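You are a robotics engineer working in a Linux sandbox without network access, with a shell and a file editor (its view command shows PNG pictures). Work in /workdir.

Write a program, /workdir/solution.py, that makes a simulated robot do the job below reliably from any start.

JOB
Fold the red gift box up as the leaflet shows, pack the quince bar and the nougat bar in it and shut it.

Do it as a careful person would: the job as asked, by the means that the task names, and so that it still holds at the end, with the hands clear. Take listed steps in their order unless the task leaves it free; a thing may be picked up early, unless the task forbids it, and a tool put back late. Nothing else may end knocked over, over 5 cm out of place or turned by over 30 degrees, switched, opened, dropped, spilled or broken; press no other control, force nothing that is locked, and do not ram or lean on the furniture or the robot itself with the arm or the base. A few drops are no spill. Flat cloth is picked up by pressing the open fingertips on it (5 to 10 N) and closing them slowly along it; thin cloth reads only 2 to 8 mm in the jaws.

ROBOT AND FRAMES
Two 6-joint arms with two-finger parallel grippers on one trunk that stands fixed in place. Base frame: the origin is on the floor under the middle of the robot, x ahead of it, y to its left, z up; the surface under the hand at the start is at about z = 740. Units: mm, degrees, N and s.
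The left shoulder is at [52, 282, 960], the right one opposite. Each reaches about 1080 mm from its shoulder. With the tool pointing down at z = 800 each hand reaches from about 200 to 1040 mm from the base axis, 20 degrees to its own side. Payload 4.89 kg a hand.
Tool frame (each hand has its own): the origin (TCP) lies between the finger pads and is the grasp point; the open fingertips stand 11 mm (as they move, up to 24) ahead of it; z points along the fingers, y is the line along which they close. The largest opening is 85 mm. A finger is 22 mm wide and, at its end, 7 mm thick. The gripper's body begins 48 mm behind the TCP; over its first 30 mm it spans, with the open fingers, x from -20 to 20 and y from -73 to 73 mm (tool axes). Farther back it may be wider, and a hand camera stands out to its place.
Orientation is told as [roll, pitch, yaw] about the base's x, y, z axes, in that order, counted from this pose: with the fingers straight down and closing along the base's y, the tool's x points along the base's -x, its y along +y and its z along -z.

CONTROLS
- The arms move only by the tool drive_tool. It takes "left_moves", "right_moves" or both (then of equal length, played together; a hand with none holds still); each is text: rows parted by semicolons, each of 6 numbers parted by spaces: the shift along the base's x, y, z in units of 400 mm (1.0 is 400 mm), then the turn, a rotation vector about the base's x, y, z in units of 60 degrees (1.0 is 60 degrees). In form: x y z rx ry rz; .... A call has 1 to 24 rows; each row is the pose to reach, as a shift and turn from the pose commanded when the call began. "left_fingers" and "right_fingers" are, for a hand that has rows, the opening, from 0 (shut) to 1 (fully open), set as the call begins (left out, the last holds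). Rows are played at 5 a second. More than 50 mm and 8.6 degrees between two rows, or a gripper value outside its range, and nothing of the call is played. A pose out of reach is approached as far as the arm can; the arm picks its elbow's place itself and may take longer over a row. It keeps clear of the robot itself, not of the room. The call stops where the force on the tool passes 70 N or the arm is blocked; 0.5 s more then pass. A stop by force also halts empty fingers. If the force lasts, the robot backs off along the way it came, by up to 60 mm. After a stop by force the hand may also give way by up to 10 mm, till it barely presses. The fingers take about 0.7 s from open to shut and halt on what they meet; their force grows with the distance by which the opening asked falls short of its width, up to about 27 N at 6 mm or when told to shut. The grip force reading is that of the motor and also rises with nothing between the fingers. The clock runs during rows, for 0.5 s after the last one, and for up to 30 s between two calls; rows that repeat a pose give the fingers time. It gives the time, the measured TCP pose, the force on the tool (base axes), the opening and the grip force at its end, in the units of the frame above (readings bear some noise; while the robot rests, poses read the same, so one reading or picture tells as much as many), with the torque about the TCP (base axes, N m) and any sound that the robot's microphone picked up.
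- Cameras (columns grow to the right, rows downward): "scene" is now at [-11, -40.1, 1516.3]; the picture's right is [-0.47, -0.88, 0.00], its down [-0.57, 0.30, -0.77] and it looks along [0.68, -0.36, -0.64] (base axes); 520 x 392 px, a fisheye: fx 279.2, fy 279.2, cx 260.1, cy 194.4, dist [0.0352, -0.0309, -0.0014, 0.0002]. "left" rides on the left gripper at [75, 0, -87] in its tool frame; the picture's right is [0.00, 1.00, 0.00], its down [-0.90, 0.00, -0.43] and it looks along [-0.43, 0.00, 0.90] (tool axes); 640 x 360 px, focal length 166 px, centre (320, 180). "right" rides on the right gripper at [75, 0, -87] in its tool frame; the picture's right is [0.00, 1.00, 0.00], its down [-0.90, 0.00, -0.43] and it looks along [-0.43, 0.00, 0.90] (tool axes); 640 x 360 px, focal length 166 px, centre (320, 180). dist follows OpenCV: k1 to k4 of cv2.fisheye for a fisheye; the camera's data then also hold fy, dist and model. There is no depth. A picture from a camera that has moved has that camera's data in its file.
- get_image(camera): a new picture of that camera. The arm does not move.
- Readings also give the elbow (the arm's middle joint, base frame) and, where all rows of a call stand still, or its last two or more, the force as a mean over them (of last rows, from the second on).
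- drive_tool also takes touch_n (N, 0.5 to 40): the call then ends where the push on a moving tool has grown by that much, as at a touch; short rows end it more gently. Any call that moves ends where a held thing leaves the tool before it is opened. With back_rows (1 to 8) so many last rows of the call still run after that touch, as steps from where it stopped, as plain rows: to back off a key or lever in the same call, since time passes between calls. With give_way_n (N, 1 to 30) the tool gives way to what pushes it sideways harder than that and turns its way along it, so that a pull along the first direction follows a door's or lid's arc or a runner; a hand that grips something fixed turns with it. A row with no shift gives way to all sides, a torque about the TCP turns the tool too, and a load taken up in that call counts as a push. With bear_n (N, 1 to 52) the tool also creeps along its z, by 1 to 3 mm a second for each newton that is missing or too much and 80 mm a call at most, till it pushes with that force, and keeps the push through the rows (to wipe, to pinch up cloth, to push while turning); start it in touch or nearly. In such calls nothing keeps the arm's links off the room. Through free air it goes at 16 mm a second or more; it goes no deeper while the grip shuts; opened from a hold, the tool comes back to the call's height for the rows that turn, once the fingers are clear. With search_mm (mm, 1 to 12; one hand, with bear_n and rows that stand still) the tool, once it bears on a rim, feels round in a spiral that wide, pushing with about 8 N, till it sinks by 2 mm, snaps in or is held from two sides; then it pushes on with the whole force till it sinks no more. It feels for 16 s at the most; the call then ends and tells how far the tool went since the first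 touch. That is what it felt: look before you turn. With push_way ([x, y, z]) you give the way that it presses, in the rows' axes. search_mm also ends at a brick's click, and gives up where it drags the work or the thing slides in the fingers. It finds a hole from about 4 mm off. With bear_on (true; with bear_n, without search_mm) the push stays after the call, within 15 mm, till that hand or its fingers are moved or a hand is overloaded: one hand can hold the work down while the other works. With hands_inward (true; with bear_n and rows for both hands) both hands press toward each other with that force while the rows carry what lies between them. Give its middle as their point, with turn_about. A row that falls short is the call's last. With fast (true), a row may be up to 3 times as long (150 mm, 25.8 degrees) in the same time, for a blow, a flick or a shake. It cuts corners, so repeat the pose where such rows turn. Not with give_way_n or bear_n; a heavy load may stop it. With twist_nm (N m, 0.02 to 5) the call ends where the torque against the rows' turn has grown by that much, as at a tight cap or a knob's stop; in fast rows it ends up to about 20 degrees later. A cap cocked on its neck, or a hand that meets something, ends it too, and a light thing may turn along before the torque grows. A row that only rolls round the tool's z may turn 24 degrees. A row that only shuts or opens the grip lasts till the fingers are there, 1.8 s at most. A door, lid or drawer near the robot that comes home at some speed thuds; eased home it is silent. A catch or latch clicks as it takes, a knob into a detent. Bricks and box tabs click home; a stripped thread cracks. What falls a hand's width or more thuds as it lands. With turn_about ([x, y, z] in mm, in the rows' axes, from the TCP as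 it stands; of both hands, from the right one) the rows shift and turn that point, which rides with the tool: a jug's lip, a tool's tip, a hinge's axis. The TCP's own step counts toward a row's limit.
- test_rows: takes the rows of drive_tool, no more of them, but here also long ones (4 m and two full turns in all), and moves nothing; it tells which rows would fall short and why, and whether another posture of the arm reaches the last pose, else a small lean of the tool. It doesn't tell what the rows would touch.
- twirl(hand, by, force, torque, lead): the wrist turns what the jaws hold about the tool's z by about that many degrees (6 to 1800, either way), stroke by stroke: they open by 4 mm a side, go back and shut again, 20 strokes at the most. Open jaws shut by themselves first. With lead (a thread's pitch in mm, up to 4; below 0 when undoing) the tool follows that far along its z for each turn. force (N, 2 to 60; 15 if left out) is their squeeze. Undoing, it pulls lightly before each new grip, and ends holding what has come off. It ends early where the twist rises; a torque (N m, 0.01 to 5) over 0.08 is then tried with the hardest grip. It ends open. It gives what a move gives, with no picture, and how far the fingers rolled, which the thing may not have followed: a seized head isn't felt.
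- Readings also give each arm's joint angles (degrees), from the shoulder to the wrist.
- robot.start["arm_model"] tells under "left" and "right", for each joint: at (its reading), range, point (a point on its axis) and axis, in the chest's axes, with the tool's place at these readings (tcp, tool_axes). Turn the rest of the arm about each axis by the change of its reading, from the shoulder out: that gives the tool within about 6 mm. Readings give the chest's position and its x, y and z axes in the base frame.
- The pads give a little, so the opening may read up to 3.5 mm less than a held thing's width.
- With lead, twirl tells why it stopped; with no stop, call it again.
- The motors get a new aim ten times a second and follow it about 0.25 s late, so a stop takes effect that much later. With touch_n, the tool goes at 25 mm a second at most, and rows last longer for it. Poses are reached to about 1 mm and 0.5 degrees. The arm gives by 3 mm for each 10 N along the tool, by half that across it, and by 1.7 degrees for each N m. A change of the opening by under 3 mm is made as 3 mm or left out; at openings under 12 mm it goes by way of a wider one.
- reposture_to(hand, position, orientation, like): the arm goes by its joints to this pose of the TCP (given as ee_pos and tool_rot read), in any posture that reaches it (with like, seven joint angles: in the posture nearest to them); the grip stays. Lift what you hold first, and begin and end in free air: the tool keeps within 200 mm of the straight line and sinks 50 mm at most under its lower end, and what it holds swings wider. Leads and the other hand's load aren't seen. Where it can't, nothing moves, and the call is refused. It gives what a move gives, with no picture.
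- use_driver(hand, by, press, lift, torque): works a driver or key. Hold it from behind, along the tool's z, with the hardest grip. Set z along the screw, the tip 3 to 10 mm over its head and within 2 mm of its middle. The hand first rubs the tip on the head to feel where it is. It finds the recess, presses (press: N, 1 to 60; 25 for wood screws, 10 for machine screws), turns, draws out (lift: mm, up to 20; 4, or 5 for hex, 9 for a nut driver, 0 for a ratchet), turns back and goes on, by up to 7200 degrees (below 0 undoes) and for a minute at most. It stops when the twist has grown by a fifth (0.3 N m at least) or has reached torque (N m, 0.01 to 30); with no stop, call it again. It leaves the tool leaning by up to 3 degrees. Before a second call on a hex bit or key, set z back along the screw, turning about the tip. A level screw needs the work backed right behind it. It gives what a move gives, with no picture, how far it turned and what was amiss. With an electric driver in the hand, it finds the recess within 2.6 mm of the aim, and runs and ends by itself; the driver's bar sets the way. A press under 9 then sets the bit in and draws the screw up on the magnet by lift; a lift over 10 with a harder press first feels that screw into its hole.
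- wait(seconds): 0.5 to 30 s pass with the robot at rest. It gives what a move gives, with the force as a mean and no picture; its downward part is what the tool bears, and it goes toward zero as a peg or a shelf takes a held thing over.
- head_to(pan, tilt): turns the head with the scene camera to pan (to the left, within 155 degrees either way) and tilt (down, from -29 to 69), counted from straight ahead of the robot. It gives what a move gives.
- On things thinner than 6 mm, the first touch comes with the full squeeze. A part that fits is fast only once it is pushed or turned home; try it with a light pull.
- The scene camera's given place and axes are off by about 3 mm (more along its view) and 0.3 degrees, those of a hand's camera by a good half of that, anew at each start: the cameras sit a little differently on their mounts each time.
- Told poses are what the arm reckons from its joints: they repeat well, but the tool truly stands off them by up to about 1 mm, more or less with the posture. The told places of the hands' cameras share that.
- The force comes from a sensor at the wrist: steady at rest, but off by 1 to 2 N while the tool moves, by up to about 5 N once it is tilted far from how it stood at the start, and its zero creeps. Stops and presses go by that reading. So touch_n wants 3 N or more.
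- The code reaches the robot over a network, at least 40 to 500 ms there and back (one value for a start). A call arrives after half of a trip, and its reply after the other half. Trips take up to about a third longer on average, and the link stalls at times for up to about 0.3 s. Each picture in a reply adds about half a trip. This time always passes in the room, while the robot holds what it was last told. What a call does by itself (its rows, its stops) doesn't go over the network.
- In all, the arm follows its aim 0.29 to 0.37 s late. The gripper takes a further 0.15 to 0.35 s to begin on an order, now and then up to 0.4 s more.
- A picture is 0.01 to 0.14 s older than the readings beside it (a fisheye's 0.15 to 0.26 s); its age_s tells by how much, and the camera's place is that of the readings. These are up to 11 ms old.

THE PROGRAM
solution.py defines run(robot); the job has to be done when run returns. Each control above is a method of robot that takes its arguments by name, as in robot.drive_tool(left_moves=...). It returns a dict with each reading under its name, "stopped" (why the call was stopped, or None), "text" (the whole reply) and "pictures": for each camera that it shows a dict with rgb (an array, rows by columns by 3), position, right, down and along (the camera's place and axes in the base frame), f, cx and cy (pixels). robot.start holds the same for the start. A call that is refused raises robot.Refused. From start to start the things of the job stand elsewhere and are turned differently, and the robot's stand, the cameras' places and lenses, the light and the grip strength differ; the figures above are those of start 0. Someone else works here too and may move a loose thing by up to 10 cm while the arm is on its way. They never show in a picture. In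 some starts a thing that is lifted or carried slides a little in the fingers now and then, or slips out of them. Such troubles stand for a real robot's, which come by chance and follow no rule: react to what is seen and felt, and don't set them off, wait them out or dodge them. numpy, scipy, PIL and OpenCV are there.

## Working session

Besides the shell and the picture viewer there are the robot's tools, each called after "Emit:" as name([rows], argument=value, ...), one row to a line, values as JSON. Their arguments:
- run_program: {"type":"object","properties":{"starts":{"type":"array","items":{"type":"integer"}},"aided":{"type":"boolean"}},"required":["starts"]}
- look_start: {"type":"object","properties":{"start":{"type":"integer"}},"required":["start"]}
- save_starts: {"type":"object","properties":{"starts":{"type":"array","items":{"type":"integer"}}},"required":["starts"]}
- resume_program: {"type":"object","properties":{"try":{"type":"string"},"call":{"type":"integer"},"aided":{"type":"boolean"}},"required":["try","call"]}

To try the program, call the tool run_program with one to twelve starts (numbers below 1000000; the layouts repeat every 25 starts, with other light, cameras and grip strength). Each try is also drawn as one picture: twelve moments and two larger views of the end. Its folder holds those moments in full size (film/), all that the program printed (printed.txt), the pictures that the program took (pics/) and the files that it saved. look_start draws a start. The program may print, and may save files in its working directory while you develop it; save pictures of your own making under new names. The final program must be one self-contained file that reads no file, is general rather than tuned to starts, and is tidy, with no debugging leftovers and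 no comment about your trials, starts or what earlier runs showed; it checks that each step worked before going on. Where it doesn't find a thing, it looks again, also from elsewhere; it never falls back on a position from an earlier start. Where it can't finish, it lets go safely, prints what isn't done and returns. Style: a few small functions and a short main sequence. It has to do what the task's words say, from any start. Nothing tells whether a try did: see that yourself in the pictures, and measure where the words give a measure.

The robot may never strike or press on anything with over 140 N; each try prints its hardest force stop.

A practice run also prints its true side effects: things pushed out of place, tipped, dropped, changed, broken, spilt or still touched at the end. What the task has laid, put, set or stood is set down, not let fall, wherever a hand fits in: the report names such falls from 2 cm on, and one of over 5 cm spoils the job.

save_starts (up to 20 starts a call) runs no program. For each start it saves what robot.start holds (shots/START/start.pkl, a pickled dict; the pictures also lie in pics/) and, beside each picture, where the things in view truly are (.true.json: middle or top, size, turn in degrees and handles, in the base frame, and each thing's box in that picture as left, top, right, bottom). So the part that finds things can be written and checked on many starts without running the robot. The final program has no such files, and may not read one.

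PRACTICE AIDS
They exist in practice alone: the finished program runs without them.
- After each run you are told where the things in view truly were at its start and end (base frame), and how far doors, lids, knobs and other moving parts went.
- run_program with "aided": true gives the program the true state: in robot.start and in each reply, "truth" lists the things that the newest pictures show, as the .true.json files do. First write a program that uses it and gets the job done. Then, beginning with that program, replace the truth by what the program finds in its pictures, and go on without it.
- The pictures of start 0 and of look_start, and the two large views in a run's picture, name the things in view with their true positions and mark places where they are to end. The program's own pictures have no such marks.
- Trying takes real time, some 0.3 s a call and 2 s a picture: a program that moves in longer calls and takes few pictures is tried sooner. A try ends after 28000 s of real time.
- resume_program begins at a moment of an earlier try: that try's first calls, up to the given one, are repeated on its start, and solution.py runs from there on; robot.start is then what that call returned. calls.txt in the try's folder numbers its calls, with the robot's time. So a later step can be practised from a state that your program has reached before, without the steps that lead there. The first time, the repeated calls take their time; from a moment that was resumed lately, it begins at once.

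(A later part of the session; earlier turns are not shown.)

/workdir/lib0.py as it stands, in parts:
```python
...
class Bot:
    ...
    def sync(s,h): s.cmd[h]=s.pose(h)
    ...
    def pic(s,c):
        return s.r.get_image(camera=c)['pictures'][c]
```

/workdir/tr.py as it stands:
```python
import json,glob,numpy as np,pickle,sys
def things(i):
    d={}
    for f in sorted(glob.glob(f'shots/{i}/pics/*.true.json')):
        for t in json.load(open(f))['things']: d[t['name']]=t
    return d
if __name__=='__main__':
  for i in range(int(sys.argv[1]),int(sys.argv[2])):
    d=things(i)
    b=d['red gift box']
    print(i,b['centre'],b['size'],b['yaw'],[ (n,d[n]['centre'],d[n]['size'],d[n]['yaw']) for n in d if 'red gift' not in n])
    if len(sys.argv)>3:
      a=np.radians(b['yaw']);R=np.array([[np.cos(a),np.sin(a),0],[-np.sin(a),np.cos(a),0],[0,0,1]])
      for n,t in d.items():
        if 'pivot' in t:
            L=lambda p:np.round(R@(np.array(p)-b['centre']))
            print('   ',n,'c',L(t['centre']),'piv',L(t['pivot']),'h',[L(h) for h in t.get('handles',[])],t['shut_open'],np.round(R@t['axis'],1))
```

View /workdir/v/a.png

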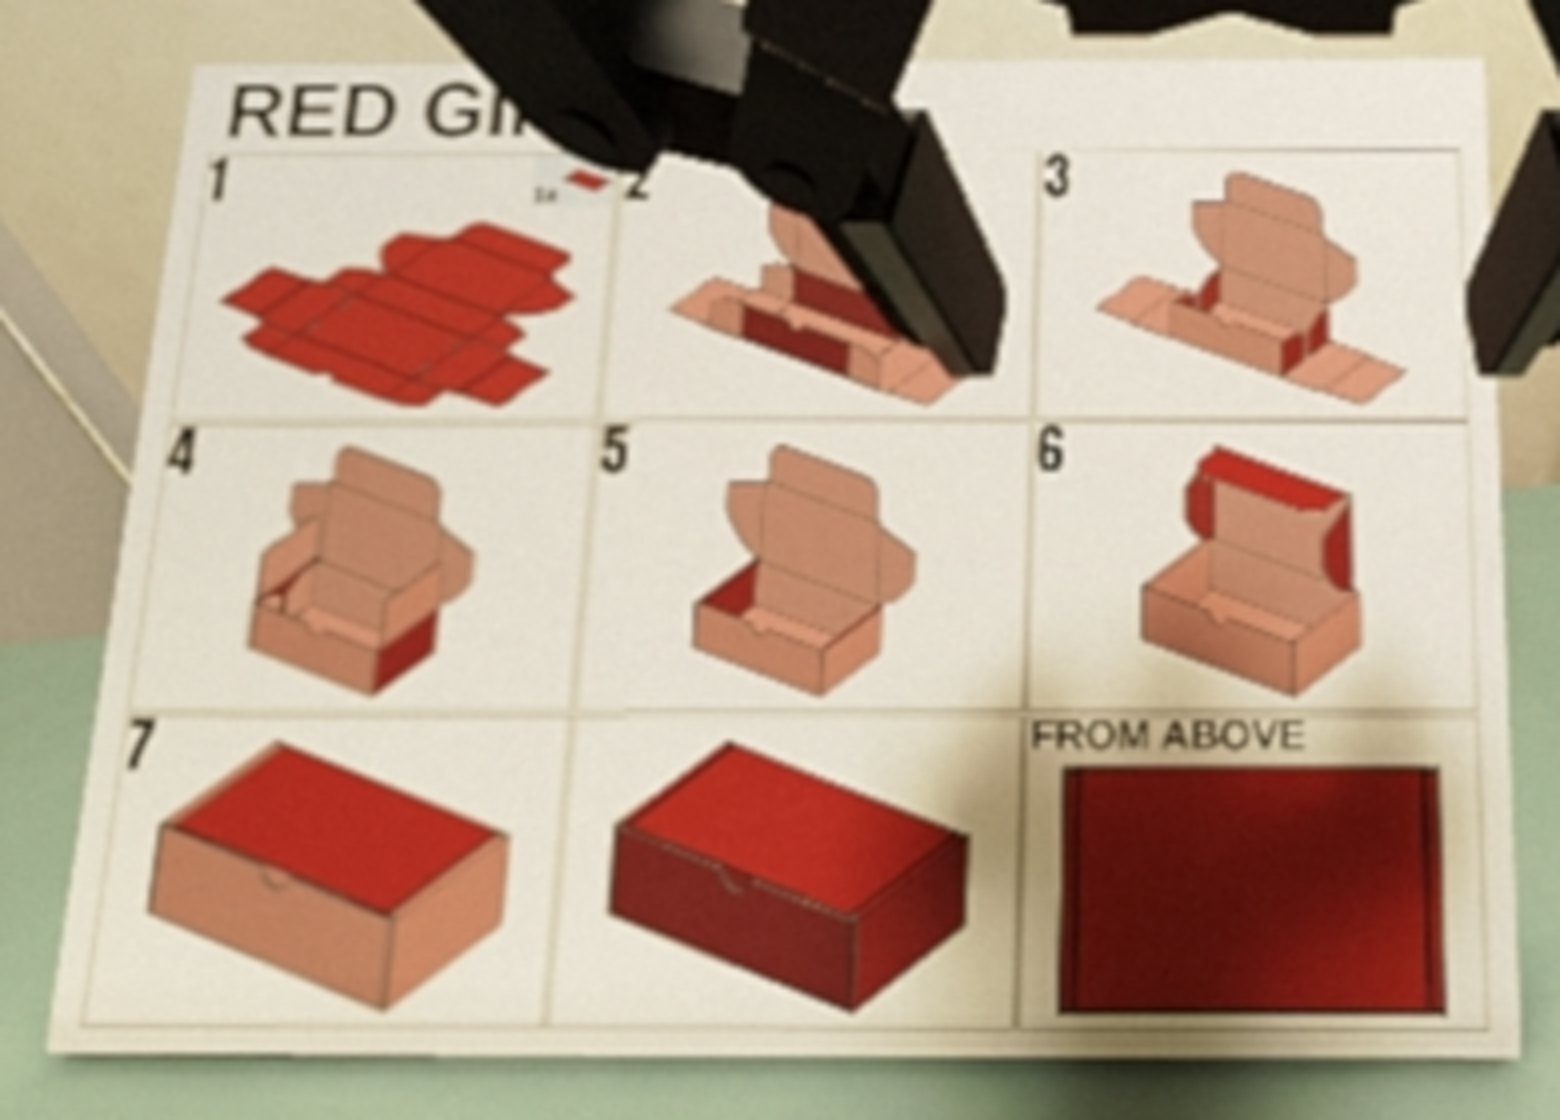

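```bash
cd /workdir
cat > cam.py <<'E'
import numpy as np, cv2
def project(pic,P):
    P=np.asarray(P,float); d=P-np.array(pic['position'])
    x,y,z=d@np.array(pic['right']),d@np.array(pic['down']),d@np.array(pic['along'])
    if pic.get('model')=='fisheye':
        r=np.hypot(x,y)+1e-9; t=np.arctan2(r,z); k=pic['dist']
        s=t*(1+k[0]*t**2+k[1]*t**4+k[2]*t**6+k[3]*t**8)/r
        s=np.where(t<1.3,s,np.nan)
    else: s=np.where(z>1,1/np.maximum(z,1),np.nan)
    return np.stack([pic['cx']+pic['f']*x*s,pic['cy']+pic.get('fy',pic['f'])*y*s],-1)
def ortho(pic,P):
    uv=np.nan_to_num(project(pic,P),nan=-99).astype(np.float32)
    return cv2.remap(pic['rgb'],uv[...,0]-.5,uv[...,1]-.5,cv2.INTER_LINEAR)
E
python3 -c "
import pickle,numpy as np,cv2
from cam import *
ims=[]
for i in range(25):
    s=pickle.load(open(f'shots/{i}/start.pkl','rb'))
    xs=np.arange(1400,100,-4.);ys=np.arange(700,-700,-4.)
    P=np.stack([*np.meshgrid(xs,ys,indexing='ij'),np.full((len(xs),len(ys)),741.)],-1)
    im=ortho(s['pictures']['scene'],P)[...,::-1].copy()
    for sy in(420,-420): cv2.circle(im,(int((700-sy)/4),int((1400-60)/4)),int(900/4),(255,255,0),1)
    cv2.putText(im,str(i),(5,20),0,.7,(255,255,255),2)
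    ims.append(im)
cv2.imwrite('v/a.png',np.vstack([np.hstack(ims[i:i+5]) for i in range(0,25,5)]))
"
```

```text
(no output)
```

View /workdir/v/a.png

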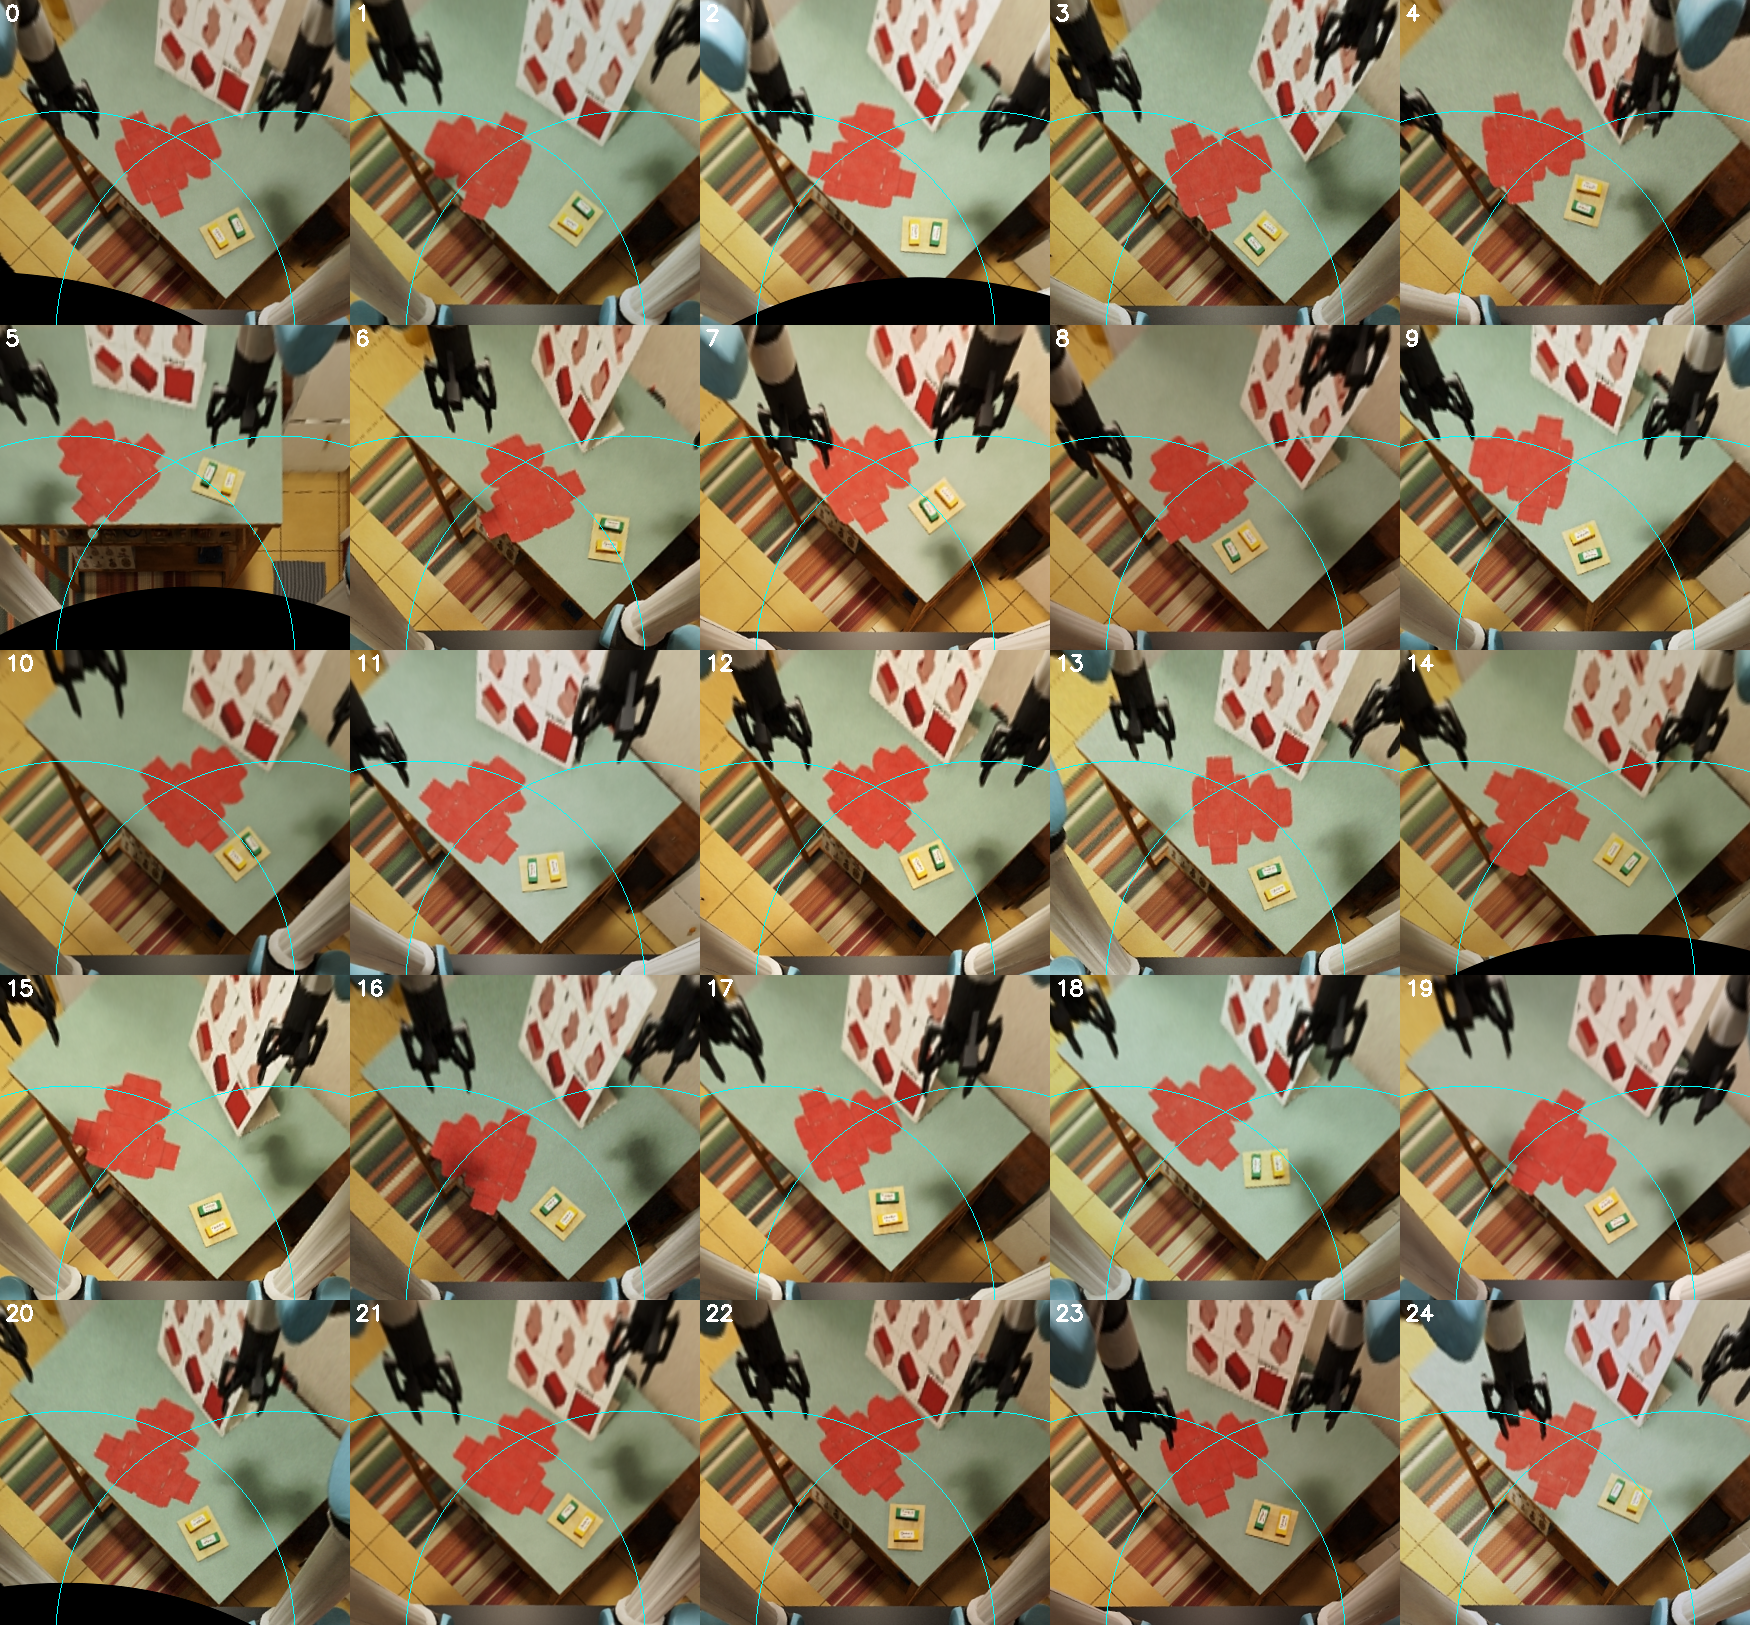

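```bash
cd /workdir; cat > lib0.py <<'E'
import numpy as np, cv2, pickle
from scipy.spatial.transform import Rotation as Rot
np.set_printoptions(precision=1,suppress=True,linewidth=200)
R0=np.diag([-1.,1,-1])
def rpy(r,p,y): return Rot.from_euler('xyz',[r,p,y],degrees=True).as_matrix()@R0
def rv(axis,deg): 
    a=np.array(axis,float); return Rot.from_rotvec(a/np.linalg.norm(a)*np.radians(deg)).as_matrix()
def V(*a): return np.array(a,float)
X,Y,Z=np.eye(3)
def tip(w): return 11+np.sqrt(57.15**2-(w/2-4.9)**2)-43.04-0.9*(1-w/85)
class Bot:
    def __init__(s,robot):
        s.r=robot; s.last=robot.start; s.cmd={}; s.pics=[]
        for h in('left','right'): s.sync(h)
    def pose(s,h): return np.array(s.last[h+'_ee_pos'],float), rpy(*s.last[h+'_tool_rot'])
    def force(s,h): return np.array(s.last[h+'_ft_force'],float)
    def sync(s,h): s.cmd[h]=s.pose(h)
    def go(s,left=None,right=None,step=40,turn=8,lf=None,rf=None,hold=0,verbose=False,**kw):
        paths={h:(p if isinstance(p,list) else [p]) for h,p in(('left',left),('right',right)) if p is not None}
        n=len(next(iter(paths.values())))
        cur={h:s.cmd[h] for h in paths}; rows={h:[] for h in paths}
        for i in range(n):
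            k=1
            for h in paths:
                p,R=paths[h][i]
                k=max(k,int(np.ceil(np.linalg.norm(p-cur[h][0])/step-1e-6)),int(np.ceil(np.degrees(Rot.from_matrix(R@cur[h][1].T).magnitude())/turn-1e-6)))
            for h in paths:
                p,R=paths[h][i]; p=np.array(p,float); w=Rot.from_matrix(R@cur[h][1].T).as_rotvec()
                for j in range(1,k+1):
                    rows[h].append((cur[h][0]+(p-cur[h][0])*j/k,Rot.from_rotvec(w*j/k).as_matrix()@cur[h][1]))
                cur[h]=(p,R)
        for h in rows: rows[h]+= [rows[h][-1]]*hold
        N=len(next(iter(rows.values())))
        for a in range(0,N,24):
            args=dict(kw)
            for h in rows:
                p0,Q0=s.cmd[h]
                args[h+'_moves']=';'.join(' '.join('%.5f'%v for v in (*((p-p0)/400),*(np.degrees(Rot.from_matrix(R@Q0.T).as_rotvec())/60))) for p,R in rows[h][a:a+24])
            if lf is not None and a==0: args['left_fingers']=lf/85
            if rf is not None and a==0: args['right_fingers']=rf/85
            s.last=s.r.drive_tool(**args)
            extra=[l for l in s.last['text'].split('\n') if not l.startswith(('left_','right_','time','chest','head','left joints','right joints'))]
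            if verbose: print(s.last['text'])
            elif extra: print('   >>',s.last['time'],' | '.join(extra)[:400])
            if s.last['stopped']:
                for h in rows: s.sync(h)
                return s.last
            for h in rows:
                s.cmd[h]=rows[h][a:a+24][-1]
                if 'bear_n' in kw or 'give_way_n' in kw or np.linalg.norm(s.cmd[h][0]-s.pose(h)[0])>3+0.4*np.linalg.norm(s.force(h)):
                    if 'bear_n' not in kw: print('   resync',h,s.pose(h)[0]-s.cmd[h][0])
                    s.sync(h)
        return s.last
    def pic(s,c):
        s.lastpic=s.r.get_image(camera=c)
        return s.lastpic['pictures'][c]
    def truth(s,cams=('scene',)):
        T={}
        for c in cams:
            s.pic(c); T.update({t['name'].replace('red gift box ',''):t for t in s.lastpic['truth']})
        return T
    def show(s,tag='',cams=('scene',)):
        T=s.truth(cams); b=T.get('red gift box',{})
        print(tag,'|',b.get('centre'),b.get('yaw'),b.get('tilt'),{''.join(w[0] for w in n.split()):t['now'] for n,t in T.items() if abs(t.get('now',0))>.5})
        return T
E
cat > e2.py <<'E'
def run(robot):
    b=Bot(robot)
    T=b.truth(); t=T['red gift box']; c=V(*t['centre'][:2],740); yaw=t['yaw']; B=rv(Z,yaw)
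    W=lambda x,y,z:c+B@V(x,y,z)
    # photograph the left gripper with the right camera
    b.go(left=(V(600,60,950),rpy(0,0,90)),right=(V(600,-130,1010),rv(X,65)@rpy(0,0,90)),lf=0)
    b.pic('right')
    b.go(left=(V(600,60,950),rpy(0,0,90)),lf=85,hold=4); b.pic('right')
    b.go(left=(V(600,60,950),rpy(0,0,0)),lf=40,hold=4); b.pic('right')
    b.go(left=(V(600,200,950),rpy(0,0,0)),right=(V(600,-200,950),rpy(0,0,0)),rf=0,lf=0)
    for w in (85,40,0):
        p=W(60,-150,0)
        b.go(right=(p+Z*(tip(w)+8),rpy(0,0,0)),rf=w,hold=3)
        b.go(right=(p+Z*(tip(w)-6),rpy(0,0,0)),step=1,touch_n=4)
        print(w,tip(w),b.pose('right')[0],b.force('right'),b.last['right_gripper_width'])
        b.last=robot.wait(seconds=.5); print(w,tip(w),b.pose('right')[0],b.force('right'))
        b.go(right=(p+Z*50,rpy(0,0,0)))
    p=W(60,-90,0)
    b.go(right=(p+Z*(tip(w)+8),rpy(0,0,0)),rf=w,hold=3)
    b.go(right=(p+Z*(tip(w)-6),rpy(0,0,0)),step=1,touch_n=4)
    b.last=robot.wait(seconds=.5); print('card',tip(w),b.pose('right')[0],b.force('right'))
    for k in range(4):
        b.go(right=(b.cmd['right'][0]-Z,rpy(0,0,0)),hold=3); print(b.cmd['right'][0],b.pose('right')[0],b.force('right'))
    b.go(right=(p+Z*60,rpy(0,0,0)))
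E
cat lib0.py e2.py > solution.py
```

```text
(no output)
```

Emit:
run_program(starts=[2], aided=true)

```text
start 2: the program ran to its end; ended at 51 s after 28 calls; force stops 0; side effects: none; picture: runs/006_start2/film.png
truly, at the start (base frame, mm): red gift box middle [707.0, 56.0, 741.0], turned -102.0 degrees; quince bar middle [464.0, -151.0, 757.0], turned 179.0 degrees; red gift box inside top [711.0, 55.0, 742.0], turned -102.0 degrees; nougat bar middle [458.0, -235.0, 756.0], turned 172.0 degrees; red gift box left front ear middle [649.0, 184.0, 741.0], turned to -0.0 degrees (shut 90.0, open 0.0); red gift box left wall top middle [740.0, 206.0, 741.0], turned to 0.0 degrees (shut 90.0, open 0.0); red gift box left inner wall middle [747.0, 237.0, 741.0], turned to 0.0 degrees (shut 90.0, open 0.0); red gift box left outer wall middle [734.0, 174.0, 741.0], turned to -0.0 degrees (shut 90.0, open 0.0); red gift box front wall middle [624.0, 74.0, 741.0], turned to 0.0 degrees (shut 90.0, open 0.0); sweets board middle [461.0, -193.0, 744.0], turned 176.0 degrees; red gift box left back ear middle [814.0, 148.0, 741.0], turned to 0.0 degrees (shut 90.0, open 0.0); red gift box right front ear middle [601.0, -36.0, 741.0], turned to -0.0 degrees (shut 90.0, open 0.0); red gift box right inner wall middle [668.0, -125.0, 741.0], turned to 0.0 degrees (shut 90.0, open 0.0); red gift box back wall middle [792.0, 37.0, 741.0], turned to -0.0 degrees (shut 90.0, open 0.0); red gift box right wall top middle [674.0, -94.0, 741.0], turned to 0.0 degrees (shut 90.0, open 0.0); red gift box right outer wall middle [681.0, -62.0, 741.0], turned to -0.0 degrees (shut 90.0, open 0.0)
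truly, at the end (base frame, mm): red gift box middle [707.0, 56.0, 741.0], turned -102.0 degrees; quince bar middle [464.0, -151.0, 757.0], turned 179.0 degrees; red gift box inside top [711.0, 55.0, 742.0], turned -102.0 degrees; nougat bar middle [458.0, -235.0, 756.0], turned 172.0 degrees; red gift box right front ear middle [601.0, -37.0, 741.0], turned to 0.0 degrees (shut 90.0, open 0.0); red gift box front wall middle [624.0, 74.0, 741.0], turned to -0.0 degrees (shut 90.0, open 0.0); red gift box right outer wall middle [681.0, -62.0, 741.0], turned to 0.0 degrees (shut 90.0, open 0.0); red gift box right wall top middle [674.0, -94.0, 741.0], turned to 0.0 degrees (shut 90.0, open 0.0); red gift box right inner wall middle [668.0, -125.0, 741.0], turned to 0.0 degrees (shut 90.0, open 0.0); red gift box left front ear middle [649.0, 184.0, 741.0], turned to 0.0 degrees (shut 90.0, open 0.0); red gift box right back ear middle [765.0, -73.0, 741.0], turned to 0.0 degrees (shut 90.0, open 0.0); red gift box back wall middle [791.0, 37.0, 741.0], turned to 0.0 degrees (shut 90.0, open 0.0); red gift box left outer wall middle [733.0, 174.0, 741.0], turned to 0.0 degrees (shut 90.0, open 0.0); red gift box left wall top middle [740.0, 205.0, 741.0], turned to -0.0 degrees (shut 90.0, open 0.0); red gift box left back ear middle [814.0, 148.0, 741.0], turned to 0.0 degrees (shut 90.0, open 0.0); red gift box left inner wall middle [747.0, 237.0, 741.0], turned to -0.0 degrees (shut 90.0, open 0.0)
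truly, parts that move: red gift box left front ear turns from 90 (shut) to 0 (open) degrees: -0 at the start, -0 to -0 on the way, 0 at the end; red gift box left wall top turns from 90 (shut) to 0 (open) degrees: 0 at the start, 0 to 0 on the way, -0 at the end; red gift box left inner wall turns from 90 (shut) to 0 (open) degrees: 0 at the start, 0 to 0 on the way, -0 at the end; red gift box left outer wall turns from 90 (shut) to 0 (open) degrees: -0 at the start, -0 to -0 on the way, 0 at the end; red gift box front wall turns from 90 (shut) to 0 (open) degrees: 0 at the start, 0 to 0 on the way, -0 at the end; red gift box left back ear turns from 90 (shut) to 0 (open) degrees: 0 at the start, 0 to 0 on the way, 0 at the end; red gift box right front ear turns from 90 (shut) to 0 (open) degrees: -0 at the start, -0 to -0 on the way, 0 at the end; red gift box right inner wall turns from 90 (shut) to 0 (open) degrees: 0 at the start, 0 to 0 on the way, 0 at the end
   >> 21.5 stopped in row 12 (right hand): the force on the tool changed by as much as was asked; the commanded pose now lies on the row's line, as far along as the tool got
85 10.999081077550898 [547.8  28.5 750.8] [ 0.2 -0.5  1.1] 85.2
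85 10.999081077550898 [547.8  28.5 750.8] [ 0.1 -0.3  0.8]
   >> 28.9 stopped in row 11 (right hand): the force on the tool changed by as much as was asked; the commanded pose now lies on the row's line, as far along as the tool got
40 22.602605057134525 [548.1  28.  762.7] [ 0.  -0.3  0.9] 40.0
40 22.602605057134525 [548.1  28.  762.8] [ 0.  -0.2  0.6]
   >> 35.5 stopped in row 10 (right hand): the force on the tool changed by as much as was asked; the commanded pose now lies on the row's line, as far along as the tool got
0 23.9995512802832 [547.9  29.2 764.1] [ 0.1 -0.3  0.9] 0.0
0 23.9995512802832 [547.8  29.2 764.1] [-0.2 -0.6  0.4]
   >> 42.2 stopped in row 9 (right hand): the force on the tool changed by as much as was asked; the commanded pose now lies on the row's line, as far along as the tool got
card 23.9995512802832 [606.2  15.4 766. ] [-0.1 -0.6  1.2]
[606.2  15.4 765. ] [606.2  15.4 765.9] [-0.6 -0.7  2.9]
[606.2  15.4 764. ] [606.2  15.4 765.8] [-1.2 -1.1  5.5]
[606.2  15.4 763. ] [606.2  15.4 765.8] [-1.7 -1.6  7.7]
[606.2  15.4 762. ] [606.2  15.4 765.7] [-2.5 -1.8 10.1]
```

```bash
cd /workdir; cat > mont.py <<'E'
import sys,glob,cv2,numpy as np
# usage: mont.py run pattern cols scale [x0 x1 y0 y1] 
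run=sorted(glob.glob(f'runs/{sys.argv[1]}*'))[-1]; fs=sorted(glob.glob(f'{run}/pics/{sys.argv[2]}.png'))
fs=[f for f in fs if '/000_' not in f]
cols=int(sys.argv[3]); sc=float(sys.argv[4]); ims=[]
if len(sys.argv)>9: fs=eval('fs['+sys.argv[9]+']')
for f in fs:
    im=cv2.imread(f)
    if len(sys.argv)>8: x0,x1,y0,y1=map(int,sys.argv[5:9]); im=im[y0:y1,x0:x1]
    im=cv2.resize(im,None,fx=sc,fy=sc,interpolation=cv2.INTER_CUBIC); cv2.putText(im,f.split('/')[-1][:-4],(3,14),0,.5,(255,255,0),1); ims.append(im)
H=max(i.shape[0] for i in ims);W=max(i.shape[1] for i in ims)
ims=[cv2.copyMakeBorder(i,0,H-i.shape[0],0,W-i.shape[1],0) for i in ims]
while len(ims)%cols: ims.append(ims[0]*0)
cv2.imwrite('v/a.png',np.vstack([np.hstack(ims[i:i+cols]) for i in range(0,len(ims),cols)]))
E
python3 mont.py 006 '*right' 3 1.8 200 440 0 360
```

```text
(no output)
```

View /workdir/v/a.png

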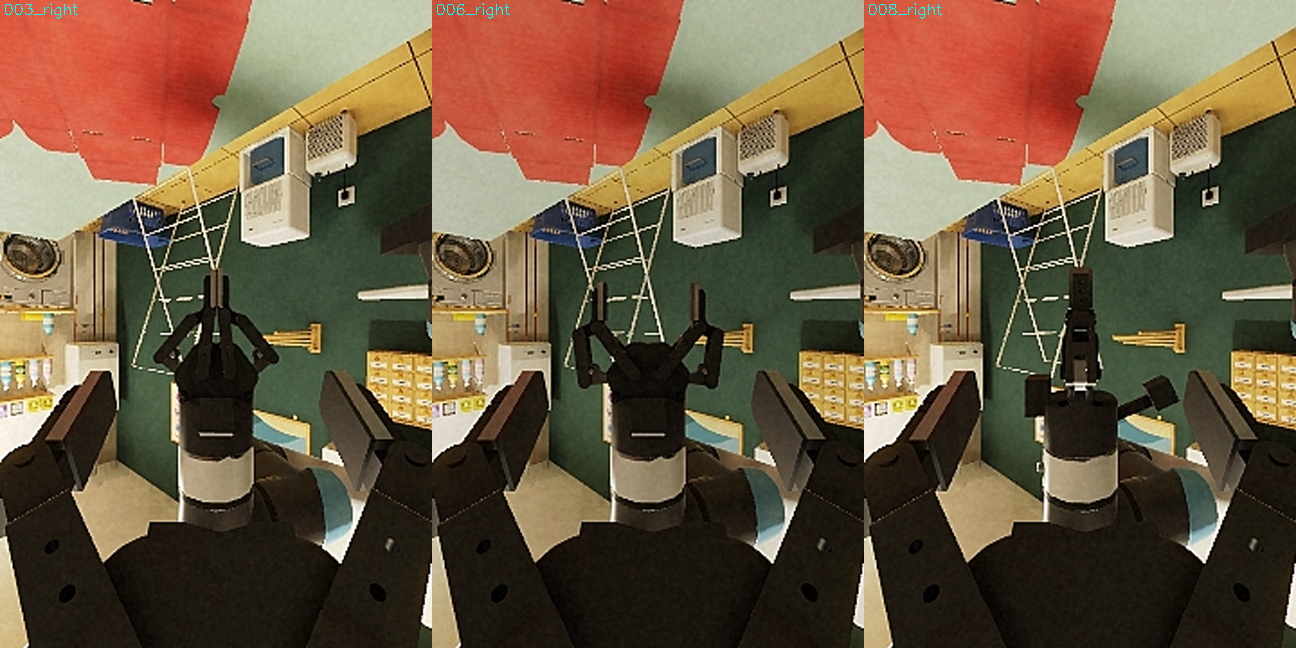

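```bash
cd /workdir; cat >> cam.py <<'E'
import json
def load(f):
    p=json.load(open(f[:-4]+'.json')); p['rgb']=cv2.imread(f)[...,::-1].copy(); return p
E
python3 -c "
from cam import *
ims=[]
for n in('003','006','008'):
    p=load(f'runs/006_start2/pics/{n}_right.png')
    xs=np.arange(-110,110,.5); zs=np.arange(240,-40,-.5)
    P=np.stack([600+xs[None]+0*zs[:,None],np.full((len(zs),len(xs)),60.),950+zs[:,None]+0*xs[None]],-1)
    im=(255*(ortho(p,P)[...,::-1]/255)**.5).astype(np.uint8).copy()
    for z in range(-20,240,20): cv2.line(im,(0,(240-z)*2),(440,(240-z)*2),(0,255,255),1) if z%40==0 else 0; cv2.putText(im,str(z),(0,(240-z)*2),0,.4,(0,0,255))
    for x in range(-100,101,20): cv2.line(im,((x+110)*2,0),((x+110)*2,560),(255,255,0),1) if x%40==0 else 0
    ims.append(im)
cv2.imwrite('v/a.png',np.hstack(ims))
"
```

```text
(no output)
```

View /workdir/v/a.png

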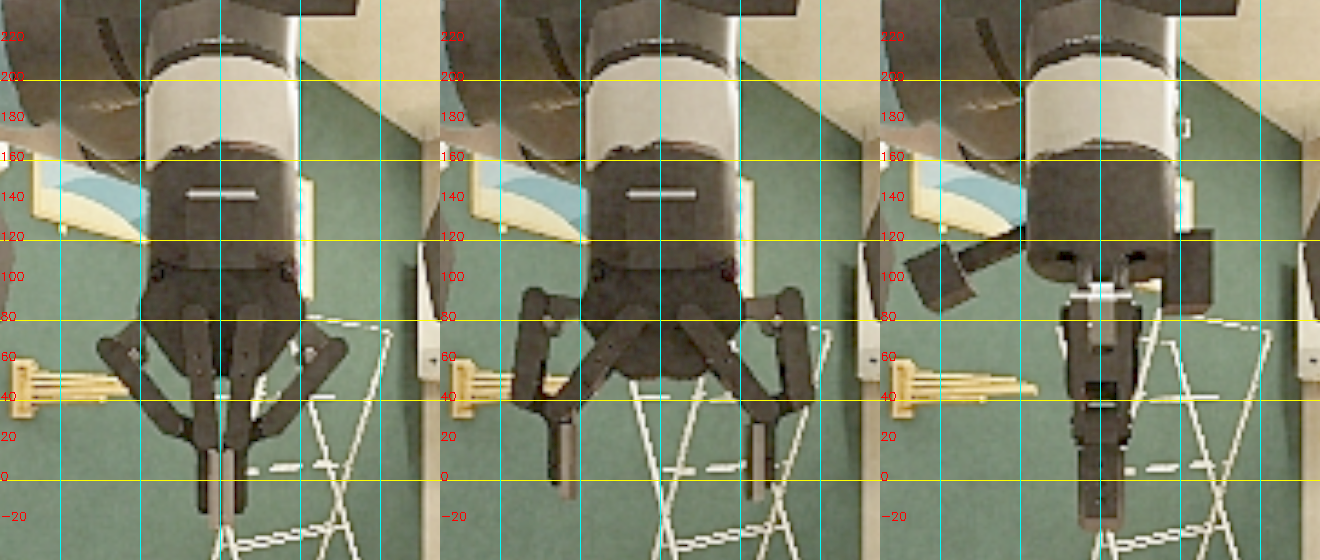

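```bash
cd /workdir
cat > e3.py <<'E'
def frame(zdir,xdir):
    z=V(*zdir)/np.linalg.norm(zdir); x=V(*xdir); x=x-z*(x@z); x/=np.linalg.norm(x)
    return np.array([x,np.cross(z,x),z]).T
def run(robot):
    b=Bot(robot)
    T=b.truth(); t=T['red gift box']; c=V(*t['centre'][:2],740); yaw=t['yaw']; B=rv(Z,yaw)
    W=lambda x,y,z:c+B@V(x,y,z)
    def at(pt,R,off): return (W(*pt)-B@R@V(*off),B@R)
    # holder
    RL=rv(Y,-35)@frame(-Z,-Y)
    RR=frame(-Z,-Y)
    b.go(left=at((-55,10,120),RL,(0,0,24)),right=at((60,-130,120),RR,(-11,0,24)),lf=0,rf=0)
    b.go(left=at((-55,10,12),RL,(0,0,24)),right=at((60,-124,10),RR,(-11,0,24)))
    b.go(left=at((-55,10,-5),RL,(0,0,24)),step=2,touch_n=4)
    b.go(left=(b.cmd['left'][0]-Z*5,B@RL),hold=2); print('hold',b.force('left'))
    b.go(right=at((60,-124,-5),RR,(-11,0,24)),step=2,touch_n=3)
    z0=b.pose('right')[0][2]-24-740; print('z0',z0)
    b.go(right=at((60,-124,z0+.4),RR,(-11,0,24)),hold=2); print(b.force('right'),b.pose('right')[0])
    b.go(right=at((60,-105,z0+.4),RR,(-11,0,24)),step=1.5,touch_n=4)
    p=B.T@(b.pose('right')[0]-c); print('edge',p+[0,11,-24],B.T@b.force('right'))
    L=-56-(p[1]+11); print('L',L)
    for a in (0,2,5,10,20,30,45,60,75,90):
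        r=L-2; s,k=np.sin(np.radians(a)),np.cos(np.radians(a))
        b.go(right=at((60,-56-r*k,z0+.4+r*s),RR,(-11,0,24)),step=3,hold=1)
        print(a,B.T@(b.pose('right')[0]-c)+[0,11,-24],B.T@b.force('right'),B.T@b.force('left')); b.show()
    b.go(right=at((60,-120,90),RR,(-11,0,24)),hold=4); b.show()
E
cat lib0.py e3.py > solution.py
```

```text
(no output)
```

Emit:
run_program(starts=[2], aided=true)

```text
start 2: the program ran to its end; ended at 37 s after 30 calls; force stops 0; side effects: gift box is still touched; picture: runs/007_start2/film.png
truly, at the start (base frame, mm): red gift box middle [707.0, 56.0, 741.0], turned -102.0 degrees; quince bar middle [464.0, -151.0, 757.0], turned 179.0 degrees; red gift box inside top [711.0, 55.0, 742.0], turned -102.0 degrees; nougat bar middle [458.0, -235.0, 756.0], turned 172.0 degrees; red gift box left front ear middle [649.0, 184.0, 741.0], turned to -0.0 degrees (shut 90.0, open 0.0); red gift box left wall top middle [740.0, 206.0, 741.0], turned to 0.0 degrees (shut 90.0, open 0.0); red gift box left inner wall middle [747.0, 237.0, 741.0], turned to 0.0 degrees (shut 90.0, open 0.0); red gift box left outer wall middle [734.0, 174.0, 741.0], turned to -0.0 degrees (shut 90.0, open 0.0); red gift box front wall middle [624.0, 74.0, 741.0], turned to 0.0 degrees (shut 90.0, open 0.0); sweets board middle [461.0, -193.0, 744.0], turned 176.0 degrees; red gift box left back ear middle [814.0, 148.0, 741.0], turned to 0.0 degrees (shut 90.0, open 0.0); red gift box right front ear middle [601.0, -36.0, 741.0], turned to -0.0 degrees (shut 90.0, open 0.0); red gift box right inner wall middle [668.0, -125.0, 741.0], turned to 0.0 degrees (shut 90.0, open 0.0); red gift box back wall middle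 [792.0, 37.0, 741.0], turned to -0.0 degrees (shut 90.0, open 0.0); red gift box right wall top middle [674.0, -94.0, 741.0], turned to 0.0 degrees (shut 90.0, open 0.0); red gift box right outer wall middle [681.0, -62.0, 741.0], turned to -0.0 degrees (shut 90.0, open 0.0)
truly, at the end (base frame, mm): red gift box middle [716.0, 56.0, 741.0], turned -98.0 degrees; quince bar middle [464.0, -151.0, 757.0], turned 179.0 degrees; red gift box inside top [720.0, 55.0, 742.0], turned -98.0 degrees; nougat bar middle [458.0, -235.0, 756.0], turned 172.0 degrees; red gift box left outer wall middle [733.0, 176.0, 741.0], turned to 0.0 degrees (shut 90.0, open 0.0); red gift box left wall top middle [737.0, 208.0, 741.0], turned to 0.0 degrees (shut 90.0, open 0.0); red gift box left back ear middle [815.0, 156.0, 741.0], turned to 0.0 degrees (shut 90.0, open 0.0); red gift box left front ear middle [648.0, 179.0, 742.0], turned to 0.0 degrees (shut 90.0, open 0.0); red gift box back wall middle [802.0, 44.0, 741.0], turned to -0.0 degrees (shut 90.0, open 0.0); red gift box front wall middle [632.0, 67.0, 742.0], turned to 1.2 degrees (shut 90.0, open 0.0); red gift box left inner wall middle [741.0, 239.0, 741.0], turned to -0.0 degrees (shut 90.0, open 0.0); red gift box right front ear middle [617.0, -45.0, 742.0], turned to 0.0 degrees (shut 90.0, open 0.0); red gift box left lid wing middle [901.0, 136.0, 741.0], turned to 0.0 degrees (shut 90.0, open 0.0); red gift box lid middle [886.0, 33.0, 741.0], turned to 0.0 degrees (shut 90.0, open 0.0); red gift box right outer wall middle [700.0, -64.0, 741.0], turned to -0.0 degrees (shut 90.0, open 0.0); red gift box right back ear middle [785.0, -68.0, 741.0], turned to 0.0 degrees (shut 90.0, open 0.0)
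truly, parts that move: red gift box left front ear turns from 90 (shut) to 0 (open) degrees: -0 at the start, -0 to -0 on the way, 0 at the end; red gift box left wall top turns from 90 (shut) to 0 (open) degrees: 0 at the start, 0 to 0 on the way, 0 at the end; red gift box left inner wall turns from 90 (shut) to 0 (open) degrees: 0 at the start, 0 to 0 on the way, -0 at the end; red gift box left outer wall turns from 90 (shut) to 0 (open) degrees: -0 at the start, -0 to -0 on the way, 0 at the end; red gift box front wall turns from 90 (shut) to 0 (open) degrees: 0 at the start, 0 to 1.3 on the way, 1.2 at the end; red gift box left back ear turns from 90 (shut) to 0 (open) degrees: 0 at the start, 0 to 0 on the way, 0 at the end; red gift box right front ear turns from 90 (shut) to 0 (open) degrees: -0 at the start, -0 to -0 on the way, 0 at the end; red gift box right inner wall turns from 90 (shut) to 0 (open) degrees: 0 at the start, 0 to 0 on the way, -0 at the end
   >> 6.8 stopped in row 7 (left hand): the force on the tool changed by as much as was asked; the commanded pose now lies on the row's line, as far along as the tool got
hold [-3.1  1.1  9. ]
   >> 10.5 stopped in row 7 (right hand): the force on the tool changed by as much as was asked; the commanded pose now lies on the row's line, as far along as the tool got
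z0 -0.20000000000004547
[ 0.3 -0.3  0.6] [563.2  25.3 764.1]
edge [  59.9 -104.9    0.8] [ 1.3 -1.5  0.3]
L 48.87801483910002
0 [  60.4 -102.3    0.6] [ 1.2 -1.6  0.3] [-2.2  0.7  1.7]
 | [716.0, 56.0, 741.0] -98.0 0 {}
2 [  60.2 -102.5    1.9] [ 0.4 -0.4 -0.2] [-2.2  0.4  1.8]
 | [716.0, 56.0, 741.0] -98.0 0 {'fw': 0.9}
5 [  60.1 -102.2    4.2] [ 0.2 -0.1 -0.3] [-2.2  0.3  2.1]
 | [717.0, 56.0, 741.0] -98.0 0 {'fw': 1.3}
10 [  59.7 -101.4    8.6] [ 0.  -0.1 -0.3] [-1.8 -0.4  2.2]
 | [716.0, 56.0, 741.0] -98.0 0 {'fw': 1.3}
20 [ 59.7 -99.4  16. ] [ 0.4  0.2 -0.3] [-1.8 -0.2  2.4]
 | [716.0, 56.0, 741.0] -98.0 0 {'fw': 1.3}
30 [ 59.7 -96.2  23.6] [ 0.5 -0.2 -0.2] [-1.7 -0.5  2.1]
 | [716.0, 56.0, 741.0] -98.0 0 {'fw': 1.3}
45 [ 60.  -88.1  33.4] [ 0.6 -0.3 -0.4] [-1.8 -0.3  2. ]
 | [716.0, 56.0, 741.0] -98.0 0 {'fw': 1.3}
60 [ 59.9 -78.7  41. ] [ 0.  -0.2 -0.1] [-2.  -0.4  2.1]
 | [716.0, 56.0, 741.0] -98.0 0 {'fw': 1.3}
75 [ 59.7 -67.5  45.3] [ 0.1 -0.1 -0.4] [-1.9 -0.3  2.2]
 | [716.0, 56.0, 741.0] -98.0 0 {'fw': 1.3}
90 [ 59.7 -54.9  47.5] [ 0.4 -0.4 -0.2] [-1.9 -0.3  1.9]
 | [716.0, 56.0, 741.0] -98.0 0 {'fw': 1.2}
 | [716.0, 56.0, 741.0] -98.0 0 {'fw': 1.2}
```

```bash
cd /workdir; cat >> lib0.py <<'E'
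def frame(zdir,xdir):
    z=V(*zdir)/np.linalg.norm(zdir); x=V(*xdir); x=x-z*(x@z); x/=np.linalg.norm(x)
    return np.array([x,np.cross(z,x),z]).T
E
cat > e3.py <<'E'
def run(robot):
    b=Bot(robot)
    T=b.truth(); t=T['red gift box']; c=V(*t['centre'][:2],740); yaw=t['yaw']; B=rv(Z,yaw)
    W=lambda x,y,z:c+B@V(x,y,z)
    def at(pt,R,off): return (W(*pt)-B@R@V(*off),B@R)
    RL=rv(Y,-25)@frame(-Z,-X)
    RR=frame(-Z,-Y)
    ol=(11,0,tip(60))
    b.go(left=at((-45,10,120),RL,ol),right=at((45,-130,120),RR,(-11,0,24)),lf=60,rf=0)
    b.go(left=at((-45,10,8),RL,ol),right=at((45,-124,10),RR,(-11,0,24)))
    b.go(left=at((-45,10,-5),RL,ol),step=2,touch_n=4)
    b.go(left=b.cmd['left'],hold=5,bear_n=35,bear_on=True,push_way=[0,0,-1]); print('hold',b.force('left'),b.pose('left')[0])
    b.go(right=at((45,-124,-5),RR,(-11,0,24)),step=2,touch_n=3)
    z0=b.pose('right')[0][2]-24-740; print('z0',z0)
    b.go(right=at((45,-124,z0+.4),RR,(-11,0,24)),hold=2); print(b.force('right'),b.pose('right')[0])
    b.go(right=at((45,-110,z0+.4),RR,(-11,0,24)),step=1.5,touch_n=3)
    p=B.T@(b.pose('right')[0]-c); print('edge',p+[0,11,-24],B.T@b.force('right'))
    L=-56-(p[1]+11); print('L',L)
    for a in (0,2,5,10,20,30,45,60,75,90):
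        r=L-1.5; s,k=np.sin(np.radians(a)),np.cos(np.radians(a))
        b.go(right=at((45,-56-r*k,z0+.4+r*s),RR,(-11,0,24)),step=3,hold=2)
        print(a,B.T@(b.pose('right')[0]-c)+[0,11,-24],B.T@b.force('right'),B.T@b.force('left')); b.show()
    b.go(right=at((45,-120,90),RR,(-11,0,24)),hold=4); b.show()
E
cat lib0.py e3.py > solution.py
```

```text
(no output)
```

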